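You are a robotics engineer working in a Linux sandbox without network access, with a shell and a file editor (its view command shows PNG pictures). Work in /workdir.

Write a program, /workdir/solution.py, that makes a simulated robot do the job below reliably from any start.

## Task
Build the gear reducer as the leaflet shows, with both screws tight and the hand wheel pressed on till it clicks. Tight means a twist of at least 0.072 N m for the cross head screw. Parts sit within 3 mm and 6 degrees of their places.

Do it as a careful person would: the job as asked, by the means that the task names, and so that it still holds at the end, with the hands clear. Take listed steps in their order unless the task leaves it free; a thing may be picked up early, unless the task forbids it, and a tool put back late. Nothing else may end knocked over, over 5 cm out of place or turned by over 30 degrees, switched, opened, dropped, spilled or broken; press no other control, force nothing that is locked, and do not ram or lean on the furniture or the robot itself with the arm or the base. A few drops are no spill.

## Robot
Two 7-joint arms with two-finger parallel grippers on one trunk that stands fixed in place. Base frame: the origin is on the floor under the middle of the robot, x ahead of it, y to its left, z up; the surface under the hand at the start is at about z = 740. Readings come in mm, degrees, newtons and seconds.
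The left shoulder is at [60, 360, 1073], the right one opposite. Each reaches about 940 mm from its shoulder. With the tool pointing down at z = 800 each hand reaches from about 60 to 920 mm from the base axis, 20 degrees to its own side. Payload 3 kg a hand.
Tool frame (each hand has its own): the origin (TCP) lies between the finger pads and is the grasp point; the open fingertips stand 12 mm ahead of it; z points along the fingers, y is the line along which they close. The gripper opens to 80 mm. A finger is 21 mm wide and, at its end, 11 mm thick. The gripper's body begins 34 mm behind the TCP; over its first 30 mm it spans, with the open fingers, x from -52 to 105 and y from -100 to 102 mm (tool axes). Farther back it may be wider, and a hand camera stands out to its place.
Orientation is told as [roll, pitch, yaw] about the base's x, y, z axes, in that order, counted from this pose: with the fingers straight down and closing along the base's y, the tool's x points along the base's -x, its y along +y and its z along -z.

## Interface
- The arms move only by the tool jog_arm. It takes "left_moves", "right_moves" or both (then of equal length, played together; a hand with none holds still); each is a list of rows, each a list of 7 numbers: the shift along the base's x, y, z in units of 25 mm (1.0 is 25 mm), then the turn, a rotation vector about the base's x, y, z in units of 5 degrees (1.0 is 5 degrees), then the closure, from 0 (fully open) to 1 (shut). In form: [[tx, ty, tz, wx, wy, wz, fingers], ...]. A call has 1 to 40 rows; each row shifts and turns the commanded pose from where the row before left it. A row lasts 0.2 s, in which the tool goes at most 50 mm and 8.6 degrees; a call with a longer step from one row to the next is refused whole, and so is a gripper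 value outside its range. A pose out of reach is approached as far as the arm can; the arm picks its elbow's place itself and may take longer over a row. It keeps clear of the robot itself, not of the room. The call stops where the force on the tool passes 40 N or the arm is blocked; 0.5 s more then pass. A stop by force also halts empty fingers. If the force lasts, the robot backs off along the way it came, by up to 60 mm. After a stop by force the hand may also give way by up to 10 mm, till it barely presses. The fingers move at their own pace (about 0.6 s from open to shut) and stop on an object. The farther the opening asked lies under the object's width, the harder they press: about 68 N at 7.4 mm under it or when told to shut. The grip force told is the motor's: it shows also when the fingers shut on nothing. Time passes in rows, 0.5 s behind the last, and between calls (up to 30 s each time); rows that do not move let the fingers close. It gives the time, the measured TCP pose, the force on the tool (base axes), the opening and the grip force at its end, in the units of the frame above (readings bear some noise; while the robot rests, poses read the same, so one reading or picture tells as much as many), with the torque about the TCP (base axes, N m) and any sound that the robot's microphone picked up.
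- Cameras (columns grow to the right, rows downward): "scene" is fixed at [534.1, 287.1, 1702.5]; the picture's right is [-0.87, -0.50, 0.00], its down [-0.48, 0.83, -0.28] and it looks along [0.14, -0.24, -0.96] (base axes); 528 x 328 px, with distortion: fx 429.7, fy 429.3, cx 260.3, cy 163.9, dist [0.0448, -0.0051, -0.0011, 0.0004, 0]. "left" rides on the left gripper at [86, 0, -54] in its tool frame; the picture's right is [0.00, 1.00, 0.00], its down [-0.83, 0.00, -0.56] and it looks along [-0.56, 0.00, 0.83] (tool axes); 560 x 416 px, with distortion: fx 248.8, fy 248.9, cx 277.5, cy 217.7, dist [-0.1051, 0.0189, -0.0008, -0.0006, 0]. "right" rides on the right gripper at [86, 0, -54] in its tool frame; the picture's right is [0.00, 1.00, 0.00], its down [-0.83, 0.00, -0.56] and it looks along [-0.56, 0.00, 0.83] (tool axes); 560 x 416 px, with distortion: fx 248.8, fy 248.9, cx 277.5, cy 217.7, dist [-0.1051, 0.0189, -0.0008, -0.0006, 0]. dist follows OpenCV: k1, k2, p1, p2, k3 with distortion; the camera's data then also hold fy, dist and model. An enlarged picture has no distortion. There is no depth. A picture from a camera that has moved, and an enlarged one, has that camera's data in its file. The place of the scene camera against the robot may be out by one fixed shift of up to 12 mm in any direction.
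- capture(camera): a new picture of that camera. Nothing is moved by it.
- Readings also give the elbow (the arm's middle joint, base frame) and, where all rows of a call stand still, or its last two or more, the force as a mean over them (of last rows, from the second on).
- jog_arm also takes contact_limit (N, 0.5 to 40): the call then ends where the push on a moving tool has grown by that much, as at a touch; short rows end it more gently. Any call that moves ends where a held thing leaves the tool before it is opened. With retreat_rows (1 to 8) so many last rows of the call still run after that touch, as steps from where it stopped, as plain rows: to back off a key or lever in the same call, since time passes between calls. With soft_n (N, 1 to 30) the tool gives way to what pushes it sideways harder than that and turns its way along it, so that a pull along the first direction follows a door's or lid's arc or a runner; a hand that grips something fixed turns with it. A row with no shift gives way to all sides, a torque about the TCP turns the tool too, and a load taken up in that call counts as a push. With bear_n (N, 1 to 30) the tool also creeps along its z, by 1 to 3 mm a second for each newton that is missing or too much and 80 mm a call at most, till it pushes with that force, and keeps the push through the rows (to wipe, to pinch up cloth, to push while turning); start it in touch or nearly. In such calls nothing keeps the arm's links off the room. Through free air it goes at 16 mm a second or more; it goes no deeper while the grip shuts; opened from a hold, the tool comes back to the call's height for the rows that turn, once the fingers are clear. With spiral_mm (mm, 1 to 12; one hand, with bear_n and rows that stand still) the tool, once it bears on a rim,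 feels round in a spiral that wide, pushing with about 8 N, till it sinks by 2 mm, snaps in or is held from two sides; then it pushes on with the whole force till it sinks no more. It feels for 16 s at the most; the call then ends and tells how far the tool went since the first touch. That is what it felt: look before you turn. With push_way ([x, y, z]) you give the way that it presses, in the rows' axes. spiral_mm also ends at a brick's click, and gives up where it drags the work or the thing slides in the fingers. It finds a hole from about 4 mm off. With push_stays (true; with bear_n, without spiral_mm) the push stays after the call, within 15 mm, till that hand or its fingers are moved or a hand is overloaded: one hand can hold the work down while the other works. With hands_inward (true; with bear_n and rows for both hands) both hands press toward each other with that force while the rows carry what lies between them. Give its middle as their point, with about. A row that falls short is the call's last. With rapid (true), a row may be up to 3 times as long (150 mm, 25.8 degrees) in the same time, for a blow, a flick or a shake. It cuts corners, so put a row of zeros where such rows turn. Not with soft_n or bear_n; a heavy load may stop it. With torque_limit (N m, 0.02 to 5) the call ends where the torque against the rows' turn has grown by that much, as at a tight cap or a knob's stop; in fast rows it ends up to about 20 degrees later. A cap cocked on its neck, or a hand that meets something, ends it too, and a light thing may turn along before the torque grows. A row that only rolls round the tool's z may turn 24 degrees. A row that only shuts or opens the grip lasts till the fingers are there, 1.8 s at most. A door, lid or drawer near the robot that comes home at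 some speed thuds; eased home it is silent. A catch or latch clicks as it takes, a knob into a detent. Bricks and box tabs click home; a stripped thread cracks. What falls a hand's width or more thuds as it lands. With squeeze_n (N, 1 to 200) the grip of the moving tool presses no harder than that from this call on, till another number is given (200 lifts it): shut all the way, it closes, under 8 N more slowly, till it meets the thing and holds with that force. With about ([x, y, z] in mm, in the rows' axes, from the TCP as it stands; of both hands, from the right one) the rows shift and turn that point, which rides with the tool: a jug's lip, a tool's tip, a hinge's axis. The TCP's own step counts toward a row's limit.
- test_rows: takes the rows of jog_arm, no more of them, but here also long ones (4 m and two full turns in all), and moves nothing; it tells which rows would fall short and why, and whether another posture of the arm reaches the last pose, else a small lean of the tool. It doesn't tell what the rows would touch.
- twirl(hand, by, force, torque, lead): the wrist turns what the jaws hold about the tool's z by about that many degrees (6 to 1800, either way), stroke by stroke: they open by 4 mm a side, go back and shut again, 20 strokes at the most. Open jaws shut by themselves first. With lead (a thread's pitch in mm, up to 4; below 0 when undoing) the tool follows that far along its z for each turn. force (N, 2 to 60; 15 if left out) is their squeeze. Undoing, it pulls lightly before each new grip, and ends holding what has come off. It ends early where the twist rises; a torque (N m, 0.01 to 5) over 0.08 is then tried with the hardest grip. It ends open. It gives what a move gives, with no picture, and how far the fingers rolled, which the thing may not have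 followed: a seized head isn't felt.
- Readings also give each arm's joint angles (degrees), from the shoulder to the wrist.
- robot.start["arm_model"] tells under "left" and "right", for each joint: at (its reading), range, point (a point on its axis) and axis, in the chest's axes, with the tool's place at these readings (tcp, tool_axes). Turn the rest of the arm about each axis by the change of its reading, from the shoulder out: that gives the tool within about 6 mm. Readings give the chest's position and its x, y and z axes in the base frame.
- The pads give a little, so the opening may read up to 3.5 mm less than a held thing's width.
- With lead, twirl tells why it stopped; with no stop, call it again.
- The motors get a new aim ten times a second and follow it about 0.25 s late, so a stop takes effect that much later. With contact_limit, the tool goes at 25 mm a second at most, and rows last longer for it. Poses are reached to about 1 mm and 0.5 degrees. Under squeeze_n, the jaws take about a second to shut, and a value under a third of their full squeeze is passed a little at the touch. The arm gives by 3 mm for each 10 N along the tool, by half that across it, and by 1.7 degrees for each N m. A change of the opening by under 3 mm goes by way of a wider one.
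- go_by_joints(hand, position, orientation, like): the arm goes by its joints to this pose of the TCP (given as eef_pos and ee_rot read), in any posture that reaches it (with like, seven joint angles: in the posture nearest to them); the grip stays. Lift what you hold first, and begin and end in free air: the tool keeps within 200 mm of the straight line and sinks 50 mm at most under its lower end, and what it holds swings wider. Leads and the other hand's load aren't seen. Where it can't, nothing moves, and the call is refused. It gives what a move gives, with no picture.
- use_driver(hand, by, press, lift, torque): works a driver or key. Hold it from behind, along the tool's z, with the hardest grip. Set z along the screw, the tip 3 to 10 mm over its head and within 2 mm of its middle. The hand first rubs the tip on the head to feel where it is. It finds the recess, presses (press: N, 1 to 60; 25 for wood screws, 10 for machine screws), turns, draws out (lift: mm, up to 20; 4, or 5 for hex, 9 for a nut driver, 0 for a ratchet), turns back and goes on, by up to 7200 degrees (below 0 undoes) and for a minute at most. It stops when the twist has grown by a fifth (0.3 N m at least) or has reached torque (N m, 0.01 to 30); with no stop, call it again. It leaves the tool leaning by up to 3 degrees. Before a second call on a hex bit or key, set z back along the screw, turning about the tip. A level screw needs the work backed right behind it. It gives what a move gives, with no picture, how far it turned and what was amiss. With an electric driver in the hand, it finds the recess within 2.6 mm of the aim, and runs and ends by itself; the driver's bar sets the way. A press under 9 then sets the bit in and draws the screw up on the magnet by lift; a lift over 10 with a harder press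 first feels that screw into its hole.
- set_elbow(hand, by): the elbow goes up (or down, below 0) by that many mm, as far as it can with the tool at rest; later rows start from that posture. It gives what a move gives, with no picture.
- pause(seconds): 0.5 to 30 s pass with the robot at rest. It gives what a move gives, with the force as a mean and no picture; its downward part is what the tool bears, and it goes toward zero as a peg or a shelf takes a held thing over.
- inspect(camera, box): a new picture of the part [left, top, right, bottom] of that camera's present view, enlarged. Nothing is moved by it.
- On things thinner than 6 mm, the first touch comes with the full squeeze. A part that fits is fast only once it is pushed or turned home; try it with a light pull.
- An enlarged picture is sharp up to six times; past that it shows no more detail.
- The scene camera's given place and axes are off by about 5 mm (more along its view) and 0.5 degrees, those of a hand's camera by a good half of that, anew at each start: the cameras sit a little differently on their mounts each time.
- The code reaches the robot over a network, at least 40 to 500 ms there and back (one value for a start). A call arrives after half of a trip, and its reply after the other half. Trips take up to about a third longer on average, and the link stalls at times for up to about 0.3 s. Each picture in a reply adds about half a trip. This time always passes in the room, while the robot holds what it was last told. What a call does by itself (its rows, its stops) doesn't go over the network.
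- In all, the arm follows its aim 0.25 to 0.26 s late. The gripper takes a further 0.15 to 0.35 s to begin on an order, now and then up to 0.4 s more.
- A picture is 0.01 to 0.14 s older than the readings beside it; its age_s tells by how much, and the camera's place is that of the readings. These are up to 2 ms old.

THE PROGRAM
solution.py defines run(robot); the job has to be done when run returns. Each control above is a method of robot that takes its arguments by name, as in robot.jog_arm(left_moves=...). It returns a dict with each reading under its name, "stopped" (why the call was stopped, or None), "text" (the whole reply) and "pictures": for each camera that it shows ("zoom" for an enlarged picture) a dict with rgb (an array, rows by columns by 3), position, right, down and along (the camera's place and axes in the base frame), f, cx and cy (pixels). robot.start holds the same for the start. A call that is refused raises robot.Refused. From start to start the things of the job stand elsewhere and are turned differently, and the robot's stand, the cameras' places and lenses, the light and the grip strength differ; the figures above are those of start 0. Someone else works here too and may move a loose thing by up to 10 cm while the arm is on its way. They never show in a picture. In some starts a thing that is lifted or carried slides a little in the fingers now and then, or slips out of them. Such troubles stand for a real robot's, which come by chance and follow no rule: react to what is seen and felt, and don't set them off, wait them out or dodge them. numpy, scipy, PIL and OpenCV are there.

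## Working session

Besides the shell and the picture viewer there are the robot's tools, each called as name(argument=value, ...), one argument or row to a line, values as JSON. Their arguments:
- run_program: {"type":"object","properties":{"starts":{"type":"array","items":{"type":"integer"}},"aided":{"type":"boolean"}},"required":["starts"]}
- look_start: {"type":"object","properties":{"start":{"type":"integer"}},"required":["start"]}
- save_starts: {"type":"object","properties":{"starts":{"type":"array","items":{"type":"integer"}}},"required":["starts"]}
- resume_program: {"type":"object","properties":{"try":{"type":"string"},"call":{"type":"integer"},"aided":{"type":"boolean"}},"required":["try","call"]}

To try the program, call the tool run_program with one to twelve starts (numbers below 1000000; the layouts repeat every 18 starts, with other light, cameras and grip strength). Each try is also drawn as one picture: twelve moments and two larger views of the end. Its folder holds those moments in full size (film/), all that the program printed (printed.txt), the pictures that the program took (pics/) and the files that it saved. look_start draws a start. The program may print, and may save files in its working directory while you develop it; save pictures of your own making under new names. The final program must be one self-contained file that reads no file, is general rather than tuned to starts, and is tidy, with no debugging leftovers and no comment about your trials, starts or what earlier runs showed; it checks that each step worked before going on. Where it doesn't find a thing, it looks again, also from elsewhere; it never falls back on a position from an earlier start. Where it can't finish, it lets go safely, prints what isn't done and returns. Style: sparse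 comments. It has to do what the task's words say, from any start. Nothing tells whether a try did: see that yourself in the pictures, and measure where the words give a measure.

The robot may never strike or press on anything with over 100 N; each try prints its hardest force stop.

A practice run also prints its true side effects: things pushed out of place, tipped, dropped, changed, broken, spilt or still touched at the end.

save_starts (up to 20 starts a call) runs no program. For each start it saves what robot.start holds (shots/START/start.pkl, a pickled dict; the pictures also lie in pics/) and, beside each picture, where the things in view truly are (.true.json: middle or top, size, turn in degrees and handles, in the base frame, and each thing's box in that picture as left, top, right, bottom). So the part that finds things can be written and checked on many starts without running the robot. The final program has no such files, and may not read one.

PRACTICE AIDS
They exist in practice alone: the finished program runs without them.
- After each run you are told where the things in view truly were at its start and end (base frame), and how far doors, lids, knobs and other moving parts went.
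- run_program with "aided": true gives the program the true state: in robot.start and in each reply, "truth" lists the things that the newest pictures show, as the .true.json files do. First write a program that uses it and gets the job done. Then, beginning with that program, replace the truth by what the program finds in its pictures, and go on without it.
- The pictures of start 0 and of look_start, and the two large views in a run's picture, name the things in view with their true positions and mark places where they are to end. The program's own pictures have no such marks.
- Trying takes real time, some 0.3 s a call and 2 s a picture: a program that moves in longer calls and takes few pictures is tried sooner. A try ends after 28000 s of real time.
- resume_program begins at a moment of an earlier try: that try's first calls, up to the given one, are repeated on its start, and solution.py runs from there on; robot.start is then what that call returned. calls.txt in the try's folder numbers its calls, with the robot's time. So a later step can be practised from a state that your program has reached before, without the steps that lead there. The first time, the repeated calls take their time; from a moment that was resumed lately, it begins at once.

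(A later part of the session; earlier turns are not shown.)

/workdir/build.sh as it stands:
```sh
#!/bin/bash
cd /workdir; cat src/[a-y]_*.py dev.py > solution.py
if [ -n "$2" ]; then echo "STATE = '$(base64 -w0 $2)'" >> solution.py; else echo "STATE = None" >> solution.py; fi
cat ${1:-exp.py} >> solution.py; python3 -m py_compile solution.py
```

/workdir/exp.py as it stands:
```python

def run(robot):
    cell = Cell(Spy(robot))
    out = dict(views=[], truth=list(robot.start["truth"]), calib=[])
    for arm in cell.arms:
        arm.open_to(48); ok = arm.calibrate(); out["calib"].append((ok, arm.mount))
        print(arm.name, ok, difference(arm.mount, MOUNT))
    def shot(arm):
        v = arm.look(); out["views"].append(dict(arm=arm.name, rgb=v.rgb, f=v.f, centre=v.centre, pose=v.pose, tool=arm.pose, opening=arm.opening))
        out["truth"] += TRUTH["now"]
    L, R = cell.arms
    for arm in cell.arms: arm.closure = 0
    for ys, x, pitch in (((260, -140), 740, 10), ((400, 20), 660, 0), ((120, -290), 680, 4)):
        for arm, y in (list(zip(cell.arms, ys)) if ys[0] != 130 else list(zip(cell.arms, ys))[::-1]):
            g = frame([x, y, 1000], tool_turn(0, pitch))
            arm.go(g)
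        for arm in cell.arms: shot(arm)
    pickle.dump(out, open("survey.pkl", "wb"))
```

run_program(
  starts=[100,101,102,103,104,105,106,107,108],
  aided=true,
)

```text
start 100: the program crashed; ended at 20 s after 13 calls; force stops 1, the hardest at 54 N; side effects: none; picture: runs/023_start100/film.png
truly, at the start (base frame, mm): reducer base middle [698.0, 18.0, 769.0], turned -111.0 degrees; flanged bush middle [824.0, 125.0, 748.0], turned -92.0 degrees; input shaft middle [870.0, 346.0, 783.0], turned -103.0 degrees; flanged bush middle [716.0, 178.0, 748.0], turned -112.0 degrees; short shaft middle [860.0, 305.0, 774.0], turned -103.0 degrees; flanged bush middle [669.0, 283.0, 748.0], turned -97.0 degrees; short shaft middle [851.0, 263.0, 774.0], turned -103.0 degrees; pinion gear middle [622.0, 165.0, 757.0], turned -58.0 degrees; double gear middle [633.0, 355.0, 757.0], turned -66.0 degrees; gear spacer middle [569.0, -91.0, 747.0], turned -109.0 degrees; output gear middle [585.0, -204.0, 751.0], turned -94.0 degrees; bearing bridge middle [849.0, -22.0, 758.0], turned -65.0 degrees; hand wheel middle [774.0, -147.0, 749.0], turned -54.0 degrees; cross screwdriver middle [791.0, -323.0, 755.0], turned -25.0 degrees; bridge rest middle [849.0, -22.0, 747.0], turned -65.0 degrees
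truly, at the end (base frame, mm): reducer base middle [698.0, 18.0, 769.0], turned -111.0 degrees; flanged bush middle [824.0, 125.0, 748.0], turned -92.0 degrees; input shaft middle [870.0, 346.0, 783.0], turned -103.0 degrees; flanged bush middle [716.0, 178.0, 748.0], turned -112.0 degrees; short shaft middle [860.0, 305.0, 774.0], turned -103.0 degrees; flanged bush middle [669.0, 283.0, 748.0], turned -97.0 degrees; short shaft middle [851.0, 263.0, 774.0], turned -103.0 degrees; pinion gear middle [622.0, 165.0, 757.0], turned -58.0 degrees; double gear middle [633.0, 355.0, 757.0], turned -66.0 degrees; gear spacer middle [569.0, -91.0, 747.0], turned -109.0 degrees; output gear middle [585.0, -204.0, 751.0], turned -94.0 degrees; bearing bridge middle [849.0, -22.0, 758.0], turned -65.0 degrees; cross head screw middle [841.0, 221.0, 757.0], turned -103.0 degrees; cross head screw middle [831.0, 179.0, 757.0], turned -103.0 degrees; hand wheel middle [774.0, -147.0, 749.0], turned -54.0 degrees; bridge rest middle [849.0, -22.0, 747.0], turned -65.0 degrees
left True [ 4.04 -4.6   0.45 -0.09 -0.08 -0.04]
right True [ 1.66 -3.25  1.38 -0.16 -0.03 -0.09]
   <jog_arm #13> left hand out of reach, approached as far as the arm can: row 9 (row 9: the arm would meet the other arm; short by 9.0 mm and 0.0 degrees) | stops so far: 1, the hardest at 54 N | stopped in row 9 (right hand): the force on the tool passed its limit at 54 N (the readings are from after the stop) (hand on the other arm); the commanded pose is now the measured one
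Traceback (most recent call last):
  File "solution.py", line 895, in run
    arm.go(g)
    ~~~~~~^^^
  File "solution.py", line 604, in go
    raise Trouble(f"the {self.name} hand did not get where it was sent")
<run_path>.Trouble: the left hand did not get where it was sent

start 101: the program crashed; ended at 20 s after 13 calls; force stops 1, the hardest at 55 N; side effects: none; picture: runs/023_start101/film.png
truly, at the start (base frame, mm): reducer base middle [660.0, 29.0, 769.0], turned -90.0 degrees; flanged bush middle [715.0, 162.0, 748.0], turned -59.0 degrees; input shaft middle [807.0, 336.0, 783.0], turned -96.0 degrees; flanged bush middle [734.0, 220.0, 748.0], turned -121.0 degrees; short shaft middle [803.0, 293.0, 774.0], turned -96.0 degrees; flanged bush middle [701.0, 279.0, 748.0], turned -102.0 degrees; short shaft middle [798.0, 250.0, 774.0], turned -96.0 degrees; pinion gear middle [632.0, 234.0, 757.0], turned -74.0 degrees; double gear middle [638.0, 352.0, 757.0], turned -92.0 degrees; gear spacer middle [586.0, -54.0, 747.0], turned -57.0 degrees; output gear middle [632.0, -215.0, 751.0], turned -75.0 degrees; bearing bridge middle [785.0, -22.0, 758.0], turned -110.0 degrees; hand wheel middle [807.0, -150.0, 749.0], turned -75.0 degrees; bridge rest middle [785.0, -22.0, 747.0], turned -110.0 degrees; shaft holder middle [798.0, 251.0, 748.0], turned -96.0 degrees
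truly, at the end (base frame, mm): reducer base middle [660.0, 29.0, 769.0], turned -90.0 degrees; flanged bush middle [715.0, 162.0, 748.0], turned -59.0 degrees; input shaft middle [807.0, 336.0, 783.0], turned -96.0 degrees; flanged bush middle [734.0, 220.0, 748.0], turned -121.0 degrees; short shaft middle [803.0, 293.0, 774.0], turned -96.0 degrees; flanged bush middle [701.0, 279.0, 748.0], turned -102.0 degrees; short shaft middle [798.0, 250.0, 774.0], turned -96.0 degrees; pinion gear middle [632.0, 234.0, 757.0], turned -74.0 degrees; double gear middle [638.0, 352.0, 757.0], turned -92.0 degrees; gear spacer middle [586.0, -54.0, 747.0], turned -57.0 degrees; output gear middle [632.0, -215.0, 751.0], turned -75.0 degrees; bearing bridge middle [785.0, -22.0, 758.0], turned -110.0 degrees; cross head screw middle [794.0, 207.0, 757.0], turned -96.0 degrees; cross head screw middle [789.0, 165.0, 757.0], turned -96.0 degrees; hand wheel middle [807.0, -150.0, 749.0], turned -75.0 degrees; shaft holder middle [798.0, 251.0, 748.0], turned -96.0 degrees
left True [-1.05  1.26 -3.06  0.13 -0.43  0.06]
right True [-0.99 -1.88  7.56  0.04 -0.01 -0.19]
   <jog_arm #13> left hand out of reach, approached as far as the arm can: row 9 (row 9: the arm would meet the other arm; short by 10.0 mm and 0.0 degrees) | stops so far: 1, the hardest at 55 N | stopped in row 10 (right hand): the force on the tool passed its limit at 55 N (the readings are from after the stop) (hand on the other arm); the commanded pose is now the measured one
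Traceback (most recent call last):
  File "solution.py", line 895, in run
    arm.go(g)
    ~~~~~~^^^
  File "solution.py", line 604, in go
    raise Trouble(f"the {self.name} hand did not get where it was sent")
<run_path>.Trouble: the left hand did not get where it was sent

start 102: the program crashed; ended at 21 s after 13 calls; force stops 1, the hardest at 59 N; side effects: none; picture: runs/023_start102/film.png
truly, at the start (base frame, mm): reducer base middle [687.0, 42.0, 769.0], turned -96.0 degrees; flanged bush middle [768.0, 176.0, 748.0], turned -77.0 degrees; input shaft middle [890.0, 390.0, 783.0], turned -123.0 degrees; flanged bush middle [829.0, 149.0, 748.0], turned -102.0 degrees; short shaft middle [867.0, 354.0, 774.0], turned -123.0 degrees; flanged bush middle [726.0, 230.0, 748.0], turned -124.0 degrees; short shaft middle [843.0, 318.0, 774.0], turned -123.0 degrees; pinion gear middle [609.0, 234.0, 757.0], turned -111.0 degrees; double gear middle [635.0, 327.0, 757.0], turned -90.0 degrees; gear spacer middle [650.0, -150.0, 747.0], turned -58.0 degrees; output gear middle [657.0, -244.0, 751.0], turned -78.0 degrees; bearing bridge middle [839.0, -5.0, 758.0], turned -87.0 degrees; cross head screw middle [820.0, 281.0, 757.0], turned -123.0 degrees; cross head screw middle [797.0, 245.0, 757.0], turned -123.0 degrees; hand wheel middle [733.0, -136.0, 749.0], turned -67.0 degrees; cross screwdriver middle [818.0, -202.0, 755.0], turned -2.0 degrees
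truly, at the end (base frame, mm): reducer base middle [687.0, 42.0, 769.0], turned -96.0 degrees; flanged bush middle [768.0, 176.0, 748.0], turned -77.0 degrees; input shaft middle [890.0, 390.0, 783.0], turned -123.0 degrees; flanged bush middle [829.0, 149.0, 748.0], turned -102.0 degrees; short shaft middle [867.0, 354.0, 774.0], turned -123.0 degrees; flanged bush middle [726.0, 230.0, 748.0], turned -124.0 degrees; short shaft middle [843.0, 318.0, 774.0], turned -123.0 degrees; pinion gear middle [609.0, 234.0, 757.0], turned -111.0 degrees; double gear middle [635.0, 327.0, 757.0], turned -90.0 degrees; gear spacer middle [650.0, -150.0, 747.0], turned -58.0 degrees; output gear middle [657.0, -244.0, 751.0], turned -78.0 degrees; bearing bridge middle [839.0, -5.0, 758.0], turned -87.0 degrees; cross head screw middle [820.0, 281.0, 757.0], turned -123.0 degrees; cross head screw middle [797.0, 245.0, 757.0], turned -123.0 degrees; hand wheel middle [733.0, -136.0, 749.0], turned -67.0 degrees; bridge rest middle [839.0, -5.0, 747.0], turned -87.0 degrees
left True [-2.12 -1.39 -1.13  0.14  0.26  0.19]
right True [ 2.18 -0.5  -4.19  0.11 -0.01 -0.28]
   <jog_arm #13> stops so far: 1, the hardest at 59 N | stopped in row 9 (right hand): the force on the tool passed its limit at 59 N (the readings are from after the stop) (hand on the other arm); the commanded pose is now the measured one
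Traceback (most recent call last):
  File "solution.py", line 895, in run
    arm.go(g)
    ~~~~~~^^^
  File "solution.py", line 604, in go
    raise Trouble(f"the {self.name} hand did not get where it was sent")
<run_path>.Trouble: the left hand did not get where it was sent

start 103: the program crashed; ended at 20 s after 13 calls; force stops 1, the hardest at 60 N; side effects: none; picture: runs/023_start103/film.png
truly, at the start (base frame, mm): reducer base middle [672.0, 36.0, 769.0], turned -87.0 degrees; flanged bush middle [725.0, 216.0, 748.0], turned -126.0 degrees; input shaft middle [859.0, 383.0, 783.0], turned -90.0 degrees; flanged bush middle [752.0, 147.0, 748.0], turned -57.0 degrees; short shaft middle [858.0, 340.0, 774.0], turned -90.0 degrees; flanged bush middle [729.0, 363.0, 748.0], turned -119.0 degrees; short shaft middle [858.0, 297.0, 774.0], turned -90.0 degrees; pinion gear middle [579.0, 145.0, 757.0], turned -88.0 degrees; double gear middle [668.0, 291.0, 757.0], turned -86.0 degrees; gear spacer middle [590.0, -45.0, 747.0], turned -92.0 degrees; output gear middle [687.0, -245.0, 751.0], turned -101.0 degrees; bearing bridge middle [794.0, 8.0, 758.0], turned -66.0 degrees; cross head screw middle [858.0, 254.0, 757.0], turned -90.0 degrees; cross head screw middle [858.0, 211.0, 757.0], turned -90.0 degrees; hand wheel middle [830.0, -148.0, 749.0], turned -64.0 degrees; bridge rest middle [794.0, 8.0, 747.0], turned -66.0 degrees
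truly, at the end (base frame, mm): reducer base middle [672.0, 36.0, 769.0], turned -87.0 degrees; flanged bush middle [725.0, 216.0, 748.0], turned -126.0 degrees; input shaft middle [859.0, 383.0, 783.0], turned -90.0 degrees; flanged bush middle [752.0, 147.0, 748.0], turned -57.0 degrees; short shaft middle [858.0, 340.0, 774.0], turned -90.0 degrees; flanged bush middle [729.0, 363.0, 748.0], turned -119.0 degrees; short shaft middle [858.0, 297.0, 774.0], turned -90.0 degrees; pinion gear middle [579.0, 145.0, 757.0], turned -88.0 degrees; double gear middle [668.0, 291.0, 757.0], turned -86.0 degrees; gear spacer middle [590.0, -45.0, 747.0], turned -92.0 degrees; output gear middle [687.0, -245.0, 751.0], turned -101.0 degrees; bearing bridge middle [794.0, 8.0, 758.0], turned -66.0 degrees; cross head screw middle [858.0, 254.0, 757.0], turned -90.0 degrees; cross head screw middle [858.0, 211.0, 757.0], turned -90.0 degrees; hand wheel middle [830.0, -148.0, 749.0], turned -64.0 degrees; bridge rest middle [794.0, 8.0, 747.0], turned -66.0 degrees
left True [-1.43  0.02  1.09  0.35  0.25 -0.01]
right True [-1.49 -0.43  3.13 -0.16 -0.24 -0.1 ]
   <jog_arm #13> left hand out of reach, approached as far as the arm can: row 10 (row 10: the arm would meet the other arm; short by 29.0 mm and 0.0 degrees) | stops so far: 1, the hardest at 60 N | stopped in row 10 (right hand): the force on the tool passed its limit at 60 N (the readings are from after the stop) (hand on the other arm); the commanded pose is now the measured one
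Traceback (most recent call last):
  File "solution.py", line 895, in run
    arm.go(g)
    ~~~~~~^^^
  File "solution.py", line 604, in go
    raise Trouble(f"the {self.name} hand did not get where it was sent")
<run_path>.Trouble: the left hand did not get where it was sent

start 104: the program crashed; ended at 20 s after 13 calls; force stops 1, the hardest at 54 N; side effects: none; picture: runs/023_start104/film.png
truly, at the start (base frame, mm): reducer base middle [688.0, 63.0, 769.0], turned -57.0 degrees; flanged bush middle [702.0, 224.0, 748.0], turned -93.0 degrees; input shaft middle [896.0, 336.0, 783.0], turned -119.0 degrees; flanged bush middle [712.0, 269.0, 748.0], turned -92.0 degrees; short shaft middle [875.0, 299.0, 774.0], turned -119.0 degrees; flanged bush middle [682.0, 369.0, 748.0], turned -61.0 degrees; short shaft middle [854.0, 262.0, 774.0], turned -119.0 degrees; pinion gear middle [575.0, 174.0, 757.0], turned -65.0 degrees; double gear middle [602.0, 301.0, 757.0], turned -73.0 degrees; gear spacer middle [694.0, -96.0, 747.0], turned -119.0 degrees; output gear middle [626.0, -216.0, 751.0], turned -59.0 degrees; bearing bridge middle [852.0, 17.0, 758.0], turned -102.0 degrees; hand wheel middle [705.0, -141.0, 749.0], turned -94.0 degrees; cross screwdriver middle [798.0, -316.0, 755.0], turned 14.0 degrees; shaft holder middle [854.0, 262.0, 748.0], turned -119.0 degrees
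truly, at the end (base frame, mm): reducer base middle [688.0, 63.0, 769.0], turned -57.0 degrees; flanged bush middle [702.0, 224.0, 748.0], turned -93.0 degrees; input shaft middle [896.0, 336.0, 783.0], turned -119.0 degrees; flanged bush middle [712.0, 269.0, 748.0], turned -92.0 degrees; short shaft middle [875.0, 299.0, 774.0], turned -119.0 degrees; flanged bush middle [682.0, 369.0, 748.0], turned -61.0 degrees; short shaft middle [854.0, 262.0, 774.0], turned -119.0 degrees; pinion gear middle [575.0, 174.0, 757.0], turned -65.0 degrees; double gear middle [602.0, 301.0, 757.0], turned -73.0 degrees; gear spacer middle [694.0, -96.0, 747.0], turned -119.0 degrees; output gear middle [626.0, -216.0, 751.0], turned -59.0 degrees; bearing bridge middle [852.0, 17.0, 758.0], turned -102.0 degrees; cross head screw middle [832.0, 224.0, 757.0], turned -119.0 degrees; cross head screw middle [811.0, 187.0, 757.0], turned -119.0 degrees; hand wheel middle [705.0, -141.0, 749.0], turned -94.0 degrees; shaft holder middle [854.0, 262.0, 748.0], turned -119.0 degrees
left True [ 3.82  3.76 -7.15 -0.21 -0.2   0.12]
right True [-4.45  1.06  3.21 -0.   -0.17 -0.35]
   <jog_arm #13> left hand out of reach, approached as far as the arm can: row 9 (row 9: the arm would meet the other arm; short by 10.0 mm and 0.0 degrees) | stops so far: 1, the hardest at 54 N | stopped in row 10 (left hand): the force on the tool passed its limit at 54 N (the readings are from after the stop) (hand on the other arm); the commanded pose is now the measured one
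Traceback (most recent call last):
  File "solution.py", line 895, in run
    arm.go(g)
    ~~~~~~^^^
  File "solution.py", line 604, in go
    raise Trouble(f"the {self.name} hand did not get where it was sent")
<run_path>.Trouble: the left hand did not get where it was sent

start 105: the program crashed; ended at 21 s after 13 calls; force stops 1, the hardest at 56 N; side effects: none; picture: runs/023_start105/film.png
truly, at the start (base frame, mm): reducer base middle [661.0, 57.0, 769.0], turned -111.0 degrees; flanged bush middle [749.0, 192.0, 748.0], turned -95.0 degrees; input shaft middle [811.0, 358.0, 783.0], turned -60.0 degrees; flanged bush middle [682.0, 251.0, 748.0], turned -85.0 degrees; short shaft middle [832.0, 321.0, 774.0], turned -60.0 degrees; flanged bush middle [704.0, 208.0, 748.0], turned -80.0 degrees; short shaft middle [854.0, 283.0, 774.0], turned -60.0 degrees; pinion gear middle [613.0, 256.0, 757.0], turned -54.0 degrees; double gear middle [661.0, 333.0, 757.0], turned -113.0 degrees; gear spacer middle [659.0, -111.0, 747.0], turned -67.0 degrees; output gear middle [664.0, -194.0, 751.0], turned -127.0 degrees; bearing bridge middle [840.0, 61.0, 758.0], turned -90.0 degrees; hand wheel middle [761.0, -90.0, 749.0], turned -78.0 degrees; cross screwdriver middle [720.0, -328.0, 755.0], turned 20.0 degrees; bridge rest middle [840.0, 61.0, 747.0], turned -90.0 degrees
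truly, at the end (base frame, mm): reducer base middle [661.0, 57.0, 769.0], turned -111.0 degrees; flanged bush middle [749.0, 192.0, 748.0], turned -95.0 degrees; input shaft middle [811.0, 358.0, 783.0], turned -60.0 degrees; flanged bush middle [682.0, 251.0, 748.0], turned -85.0 degrees; short shaft middle [832.0, 321.0, 774.0], turned -60.0 degrees; flanged bush middle [704.0, 208.0, 748.0], turned -80.0 degrees; short shaft middle [854.0, 283.0, 774.0], turned -60.0 degrees; pinion gear middle [613.0, 256.0, 757.0], turned -54.0 degrees; double gear middle [661.0, 333.0, 757.0], turned -113.0 degrees; gear spacer middle [659.0, -111.0, 747.0], turned -67.0 degrees; output gear middle [664.0, -194.0, 751.0], turned -127.0 degrees; bearing bridge middle [840.0, 61.0, 758.0], turned -90.0 degrees; cross head screw middle [876.0, 246.0, 757.0], turned -60.0 degrees; cross head screw middle [898.0, 209.0, 757.0], turned -60.0 degrees; hand wheel middle [761.0, -90.0, 749.0], turned -78.0 degrees; bridge rest middle [840.0, 61.0, 747.0], turned -90.0 degrees
left True [ 0.35  1.79  1.44  0.24 -0.22  0.25]
right True [-0.2  -0.04 -2.69  0.1   0.19 -0.01]
   <jog_arm #13> left hand out of reach, approached as far as the arm can: row 9 (row 9: the arm would meet the other arm; short by 9.0 mm and 0.0 degrees) | stops so far: 1, the hardest at 56 N | stopped in row 9 (right hand): the force on the tool passed its limit at 56 N (the readings are from after the stop) (hand on the other arm); the commanded pose is now the measured one
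Traceback (most recent call last):
  File "solution.py", line 895, in run
    arm.go(g)
    ~~~~~~^^^
  File "solution.py", line 604, in go
    raise Trouble(f"the {self.name} hand did not get where it was sent")
<run_path>.Trouble: the left hand did not get where it was sent

start 106: the program crashed; ended at 19 s after 13 calls; force stops 1, the hardest at 50 N; side effects: none; picture: runs/023_start106/film.png
truly, at the start (base frame, mm): reducer base middle [710.0, 43.0, 769.0], turned -80.0 degrees; flanged bush middle [618.0, 138.0, 748.0], turned -127.0 degrees; input shaft middle [792.0, 375.0, 783.0], turned -69.0 degrees; flanged bush middle [692.0, 306.0, 748.0], turned -107.0 degrees; short shaft middle [808.0, 335.0, 774.0], turned -69.0 degrees; flanged bush middle [716.0, 235.0, 748.0], turned -56.0 degrees; short shaft middle [824.0, 295.0, 774.0], turned -69.0 degrees; pinion gear middle [567.0, 222.0, 757.0], turned -94.0 degrees; double gear middle [626.0, 306.0, 757.0], turned -121.0 degrees; gear spacer middle [784.0, 9.0, 747.0], turned -102.0 degrees; output gear middle [589.0, -119.0, 751.0], turned -121.0 degrees; bearing bridge middle [866.0, -2.0, 758.0], turned -107.0 degrees; hand wheel middle [721.0, -195.0, 749.0], turned -104.0 degrees; shaft holder middle [823.0, 296.0, 748.0], turned -69.0 degrees; cross screwdriver middle [665.0, -330.0, 755.0], turned 16.0 degrees
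truly, at the end (base frame, mm): reducer base middle [710.0, 43.0, 769.0], turned -80.0 degrees; flanged bush middle [618.0, 138.0, 748.0], turned -127.0 degrees; input shaft middle [792.0, 375.0, 783.0], turned -69.0 degrees; flanged bush middle [692.0, 306.0, 748.0], turned -107.0 degrees; short shaft middle [808.0, 335.0, 774.0], turned -69.0 degrees; flanged bush middle [716.0, 235.0, 748.0], turned -56.0 degrees; short shaft middle [824.0, 295.0, 774.0], turned -69.0 degrees; pinion gear middle [567.0, 222.0, 757.0], turned -94.0 degrees; double gear middle [626.0, 306.0, 757.0], turned -121.0 degrees; gear spacer middle [784.0, 9.0, 747.0], turned -102.0 degrees; output gear middle [589.0, -119.0, 751.0], turned -121.0 degrees; bearing bridge middle [866.0, -2.0, 758.0], turned -107.0 degrees; cross head screw middle [839.0, 255.0, 757.0], turned -69.0 degrees; cross head screw middle [855.0, 215.0, 757.0], turned -69.0 degrees; hand wheel middle [721.0, -195.0, 749.0], turned -104.0 degrees; shaft holder middle [823.0, 296.0, 748.0], turned -69.0 degrees
left True [-0.54 -1.38  3.73  0.14 -0.03  0.09]
right True [ 2.56 -0.42 -2.46 -0.02 -0.15 -0.01]
   <jog_arm #13> left hand out of reach, approached as far as the arm can: row 10 (row 10: the arm would meet the other arm; short by 19.0 mm and 0.0 degrees) | stops so far: 1, the hardest at 50 N | stopped in row 10 (right hand): the force on the tool passed its limit at 50 N (the readings are from after the stop) (hand on the other arm); the commanded pose is now the measured one
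Traceback (most recent call last):
  File "solution.py", line 895, in run
    arm.go(g)
    ~~~~~~^^^
  File "solution.py", line 604, in go
    raise Trouble(f"the {self.name} hand did not get where it was sent")
<run_path>.Trouble: the left hand did not get where it was sent

start 107: the program crashed; ended at 22 s after 13 calls; force stops 1, the hardest at 53 N; side effects: none; picture: runs/023_start107/film.png
truly, at the start (base frame, mm): reducer base middle [702.0, 72.0, 769.0], turned -63.0 degrees; flanged bush middle [723.0, 217.0, 748.0], turned -120.0 degrees; input shaft middle [814.0, 393.0, 783.0], turned -87.0 degrees; flanged bush middle [813.0, 166.0, 748.0], turned -94.0 degrees; short shaft middle [816.0, 350.0, 774.0], turned -87.0 degrees; flanged bush middle [728.0, 327.0, 748.0], turned -122.0 degrees; short shaft middle [818.0, 307.0, 774.0], turned -87.0 degrees; pinion gear middle [576.0, 139.0, 757.0], turned -125.0 degrees; double gear middle [605.0, 299.0, 757.0], turned -111.0 degrees; gear spacer middle [697.0, -92.0, 747.0], turned -75.0 degrees; output gear middle [661.0, -194.0, 751.0], turned -99.0 degrees; bearing bridge middle [820.0, 22.0, 758.0], turned -92.0 degrees; hand wheel middle [753.0, -114.0, 749.0], turned -123.0 degrees; cross screwdriver middle [711.0, -305.0, 755.0], turned -23.0 degrees
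truly, at the end (base frame, mm): reducer base middle [702.0, 72.0, 769.0], turned -63.0 degrees; flanged bush middle [723.0, 217.0, 748.0], turned -120.0 degrees; input shaft middle [814.0, 393.0, 783.0], turned -87.0 degrees; flanged bush middle [813.0, 166.0, 748.0], turned -94.0 degrees; short shaft middle [816.0, 350.0, 774.0], turned -87.0 degrees; flanged bush middle [728.0, 327.0, 748.0], turned -122.0 degrees; short shaft middle [818.0, 307.0, 774.0], turned -87.0 degrees; pinion gear middle [576.0, 139.0, 757.0], turned -125.0 degrees; double gear middle [605.0, 299.0, 757.0], turned -111.0 degrees; gear spacer middle [697.0, -92.0, 747.0], turned -75.0 degrees; output gear middle [661.0, -194.0, 751.0], turned -99.0 degrees; bearing bridge middle [820.0, 22.0, 758.0], turned -92.0 degrees; cross head screw middle [821.0, 264.0, 757.0], turned -87.0 degrees; cross head screw middle [823.0, 221.0, 757.0], turned -87.0 degrees; hand wheel middle [753.0, -114.0, 749.0], turned -123.0 degrees; bridge rest middle [820.0, 22.0, 747.0], turned -92.0 degrees
left True [-4.74  1.82  5.92 -0.02  0.02  0.38]
right True [ 1.25  2.28 -0.43  0.1   0.44 -0.24]
   <jog_arm #13> stops so far: 1, the hardest at 53 N | stopped in row 9 (right hand): the force on the tool passed its limit at 53 N (the readings are from after the stop) (hand on the other arm); the commanded pose is now the measured one
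Traceback (most recent call last):
  File "solution.py", line 895, in run
    arm.go(g)
    ~~~~~~^^^
  File "solution.py", line 604, in go
    raise Trouble(f"the {self.name} hand did not get where it was sent")
<run_path>.Trouble: the left hand did not get where it was sent

start 108: the program crashed; ended at 25 s after 13 calls; force stops 1, the hardest at 57 N; side effects: none; picture: runs/023_start108/film.png
truly, at the start (base frame, mm): reducer base middle [664.0, 53.0, 769.0], turned -68.0 degrees; flanged bush middle [776.0, 175.0, 748.0], turned -91.0 degrees; input shaft middle [786.0, 423.0, 783.0], turned -89.0 degrees; flanged bush middle [699.0, 258.0, 748.0], turned -72.0 degrees; short shaft middle [787.0, 380.0, 774.0], turned -89.0 degrees; flanged bush middle [722.0, 354.0, 748.0], turned -96.0 degrees; short shaft middle [788.0, 337.0, 774.0], turned -89.0 degrees; pinion gear middle [630.0, 214.0, 757.0], turned -68.0 degrees; double gear middle [627.0, 293.0, 757.0], turned -77.0 degrees; gear spacer middle [631.0, -163.0, 747.0], turned -53.0 degrees; output gear middle [597.0, -226.0, 751.0], turned -82.0 degrees; bearing bridge middle [799.0, -17.0, 758.0], turned -67.0 degrees; cross head screw middle [789.0, 294.0, 757.0], turned -89.0 degrees; cross head screw middle [790.0, 251.0, 757.0], turned -89.0 degrees; hand wheel middle [732.0, -154.0, 749.0], turned -80.0 degrees; shaft holder middle [788.0, 338.0, 748.0], turned -89.0 degrees
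truly, at the end (base frame, mm): reducer base middle [664.0, 53.0, 769.0], turned -68.0 degrees; flanged bush middle [776.0, 175.0, 748.0], turned -91.0 degrees; input shaft middle [786.0, 423.0, 783.0], turned -89.0 degrees; flanged bush middle [699.0, 258.0, 748.0], turned -72.0 degrees; short shaft middle [787.0, 380.0, 774.0], turned -89.0 degrees; flanged bush middle [722.0, 354.0, 748.0], turned -96.0 degrees; short shaft middle [788.0, 337.0, 774.0], turned -89.0 degrees; pinion gear middle [630.0, 214.0, 757.0], turned -68.0 degrees; double gear middle [627.0, 293.0, 757.0], turned -77.0 degrees; gear spacer middle [631.0, -163.0, 747.0], turned -53.0 degrees; output gear middle [597.0, -226.0, 751.0], turned -82.0 degrees; bearing bridge middle [799.0, -17.0, 758.0], turned -67.0 degrees; cross head screw middle [789.0, 294.0, 757.0], turned -89.0 degrees; cross head screw middle [790.0, 251.0, 757.0], turned -89.0 degrees; hand wheel middle [732.0, -154.0, 749.0], turned -80.0 degrees; bridge rest middle [799.0, -17.0, 747.0], turned -67.0 degrees
left True [ 2.23  3.04 -0.13 -0.1   0.13  0.03]
right True [ 2.31  1.37  0.79  0.08 -0.14 -0.16]
   <jog_arm #13> left hand out of reach, approached as far as the arm can: row 10 (row 10: the arm would meet the other arm; short by 29.0 mm and 0.0 degrees) | stops so far: 1, the hardest at 57 N | stopped in row 10 (right hand): the force on the tool passed its limit at 57 N (the readings are from after the stop) (hand on the other arm); the commanded pose is now the measured one
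Traceback (most recent call last):
  File "solution.py", line 895, in run
    arm.go(g)
    ~~~~~~^^^
  File "solution.py", line 604, in go
    raise Trouble(f"the {self.name} hand did not get where it was sent")
<run_path>.Trouble: the left hand did not get where it was sent
```

```bash
cd /workdir && sed -i 's/ys\[0\] != 130/ys[0] != 120/' exp.py && ./build.sh && grep -n "ys\[0\]" exp.py
```

```text
14:        for arm, y in (list(zip(cell.arms, ys)) if ys[0] != 120 else list(zip(cell.arms, ys))[::-1]):
```

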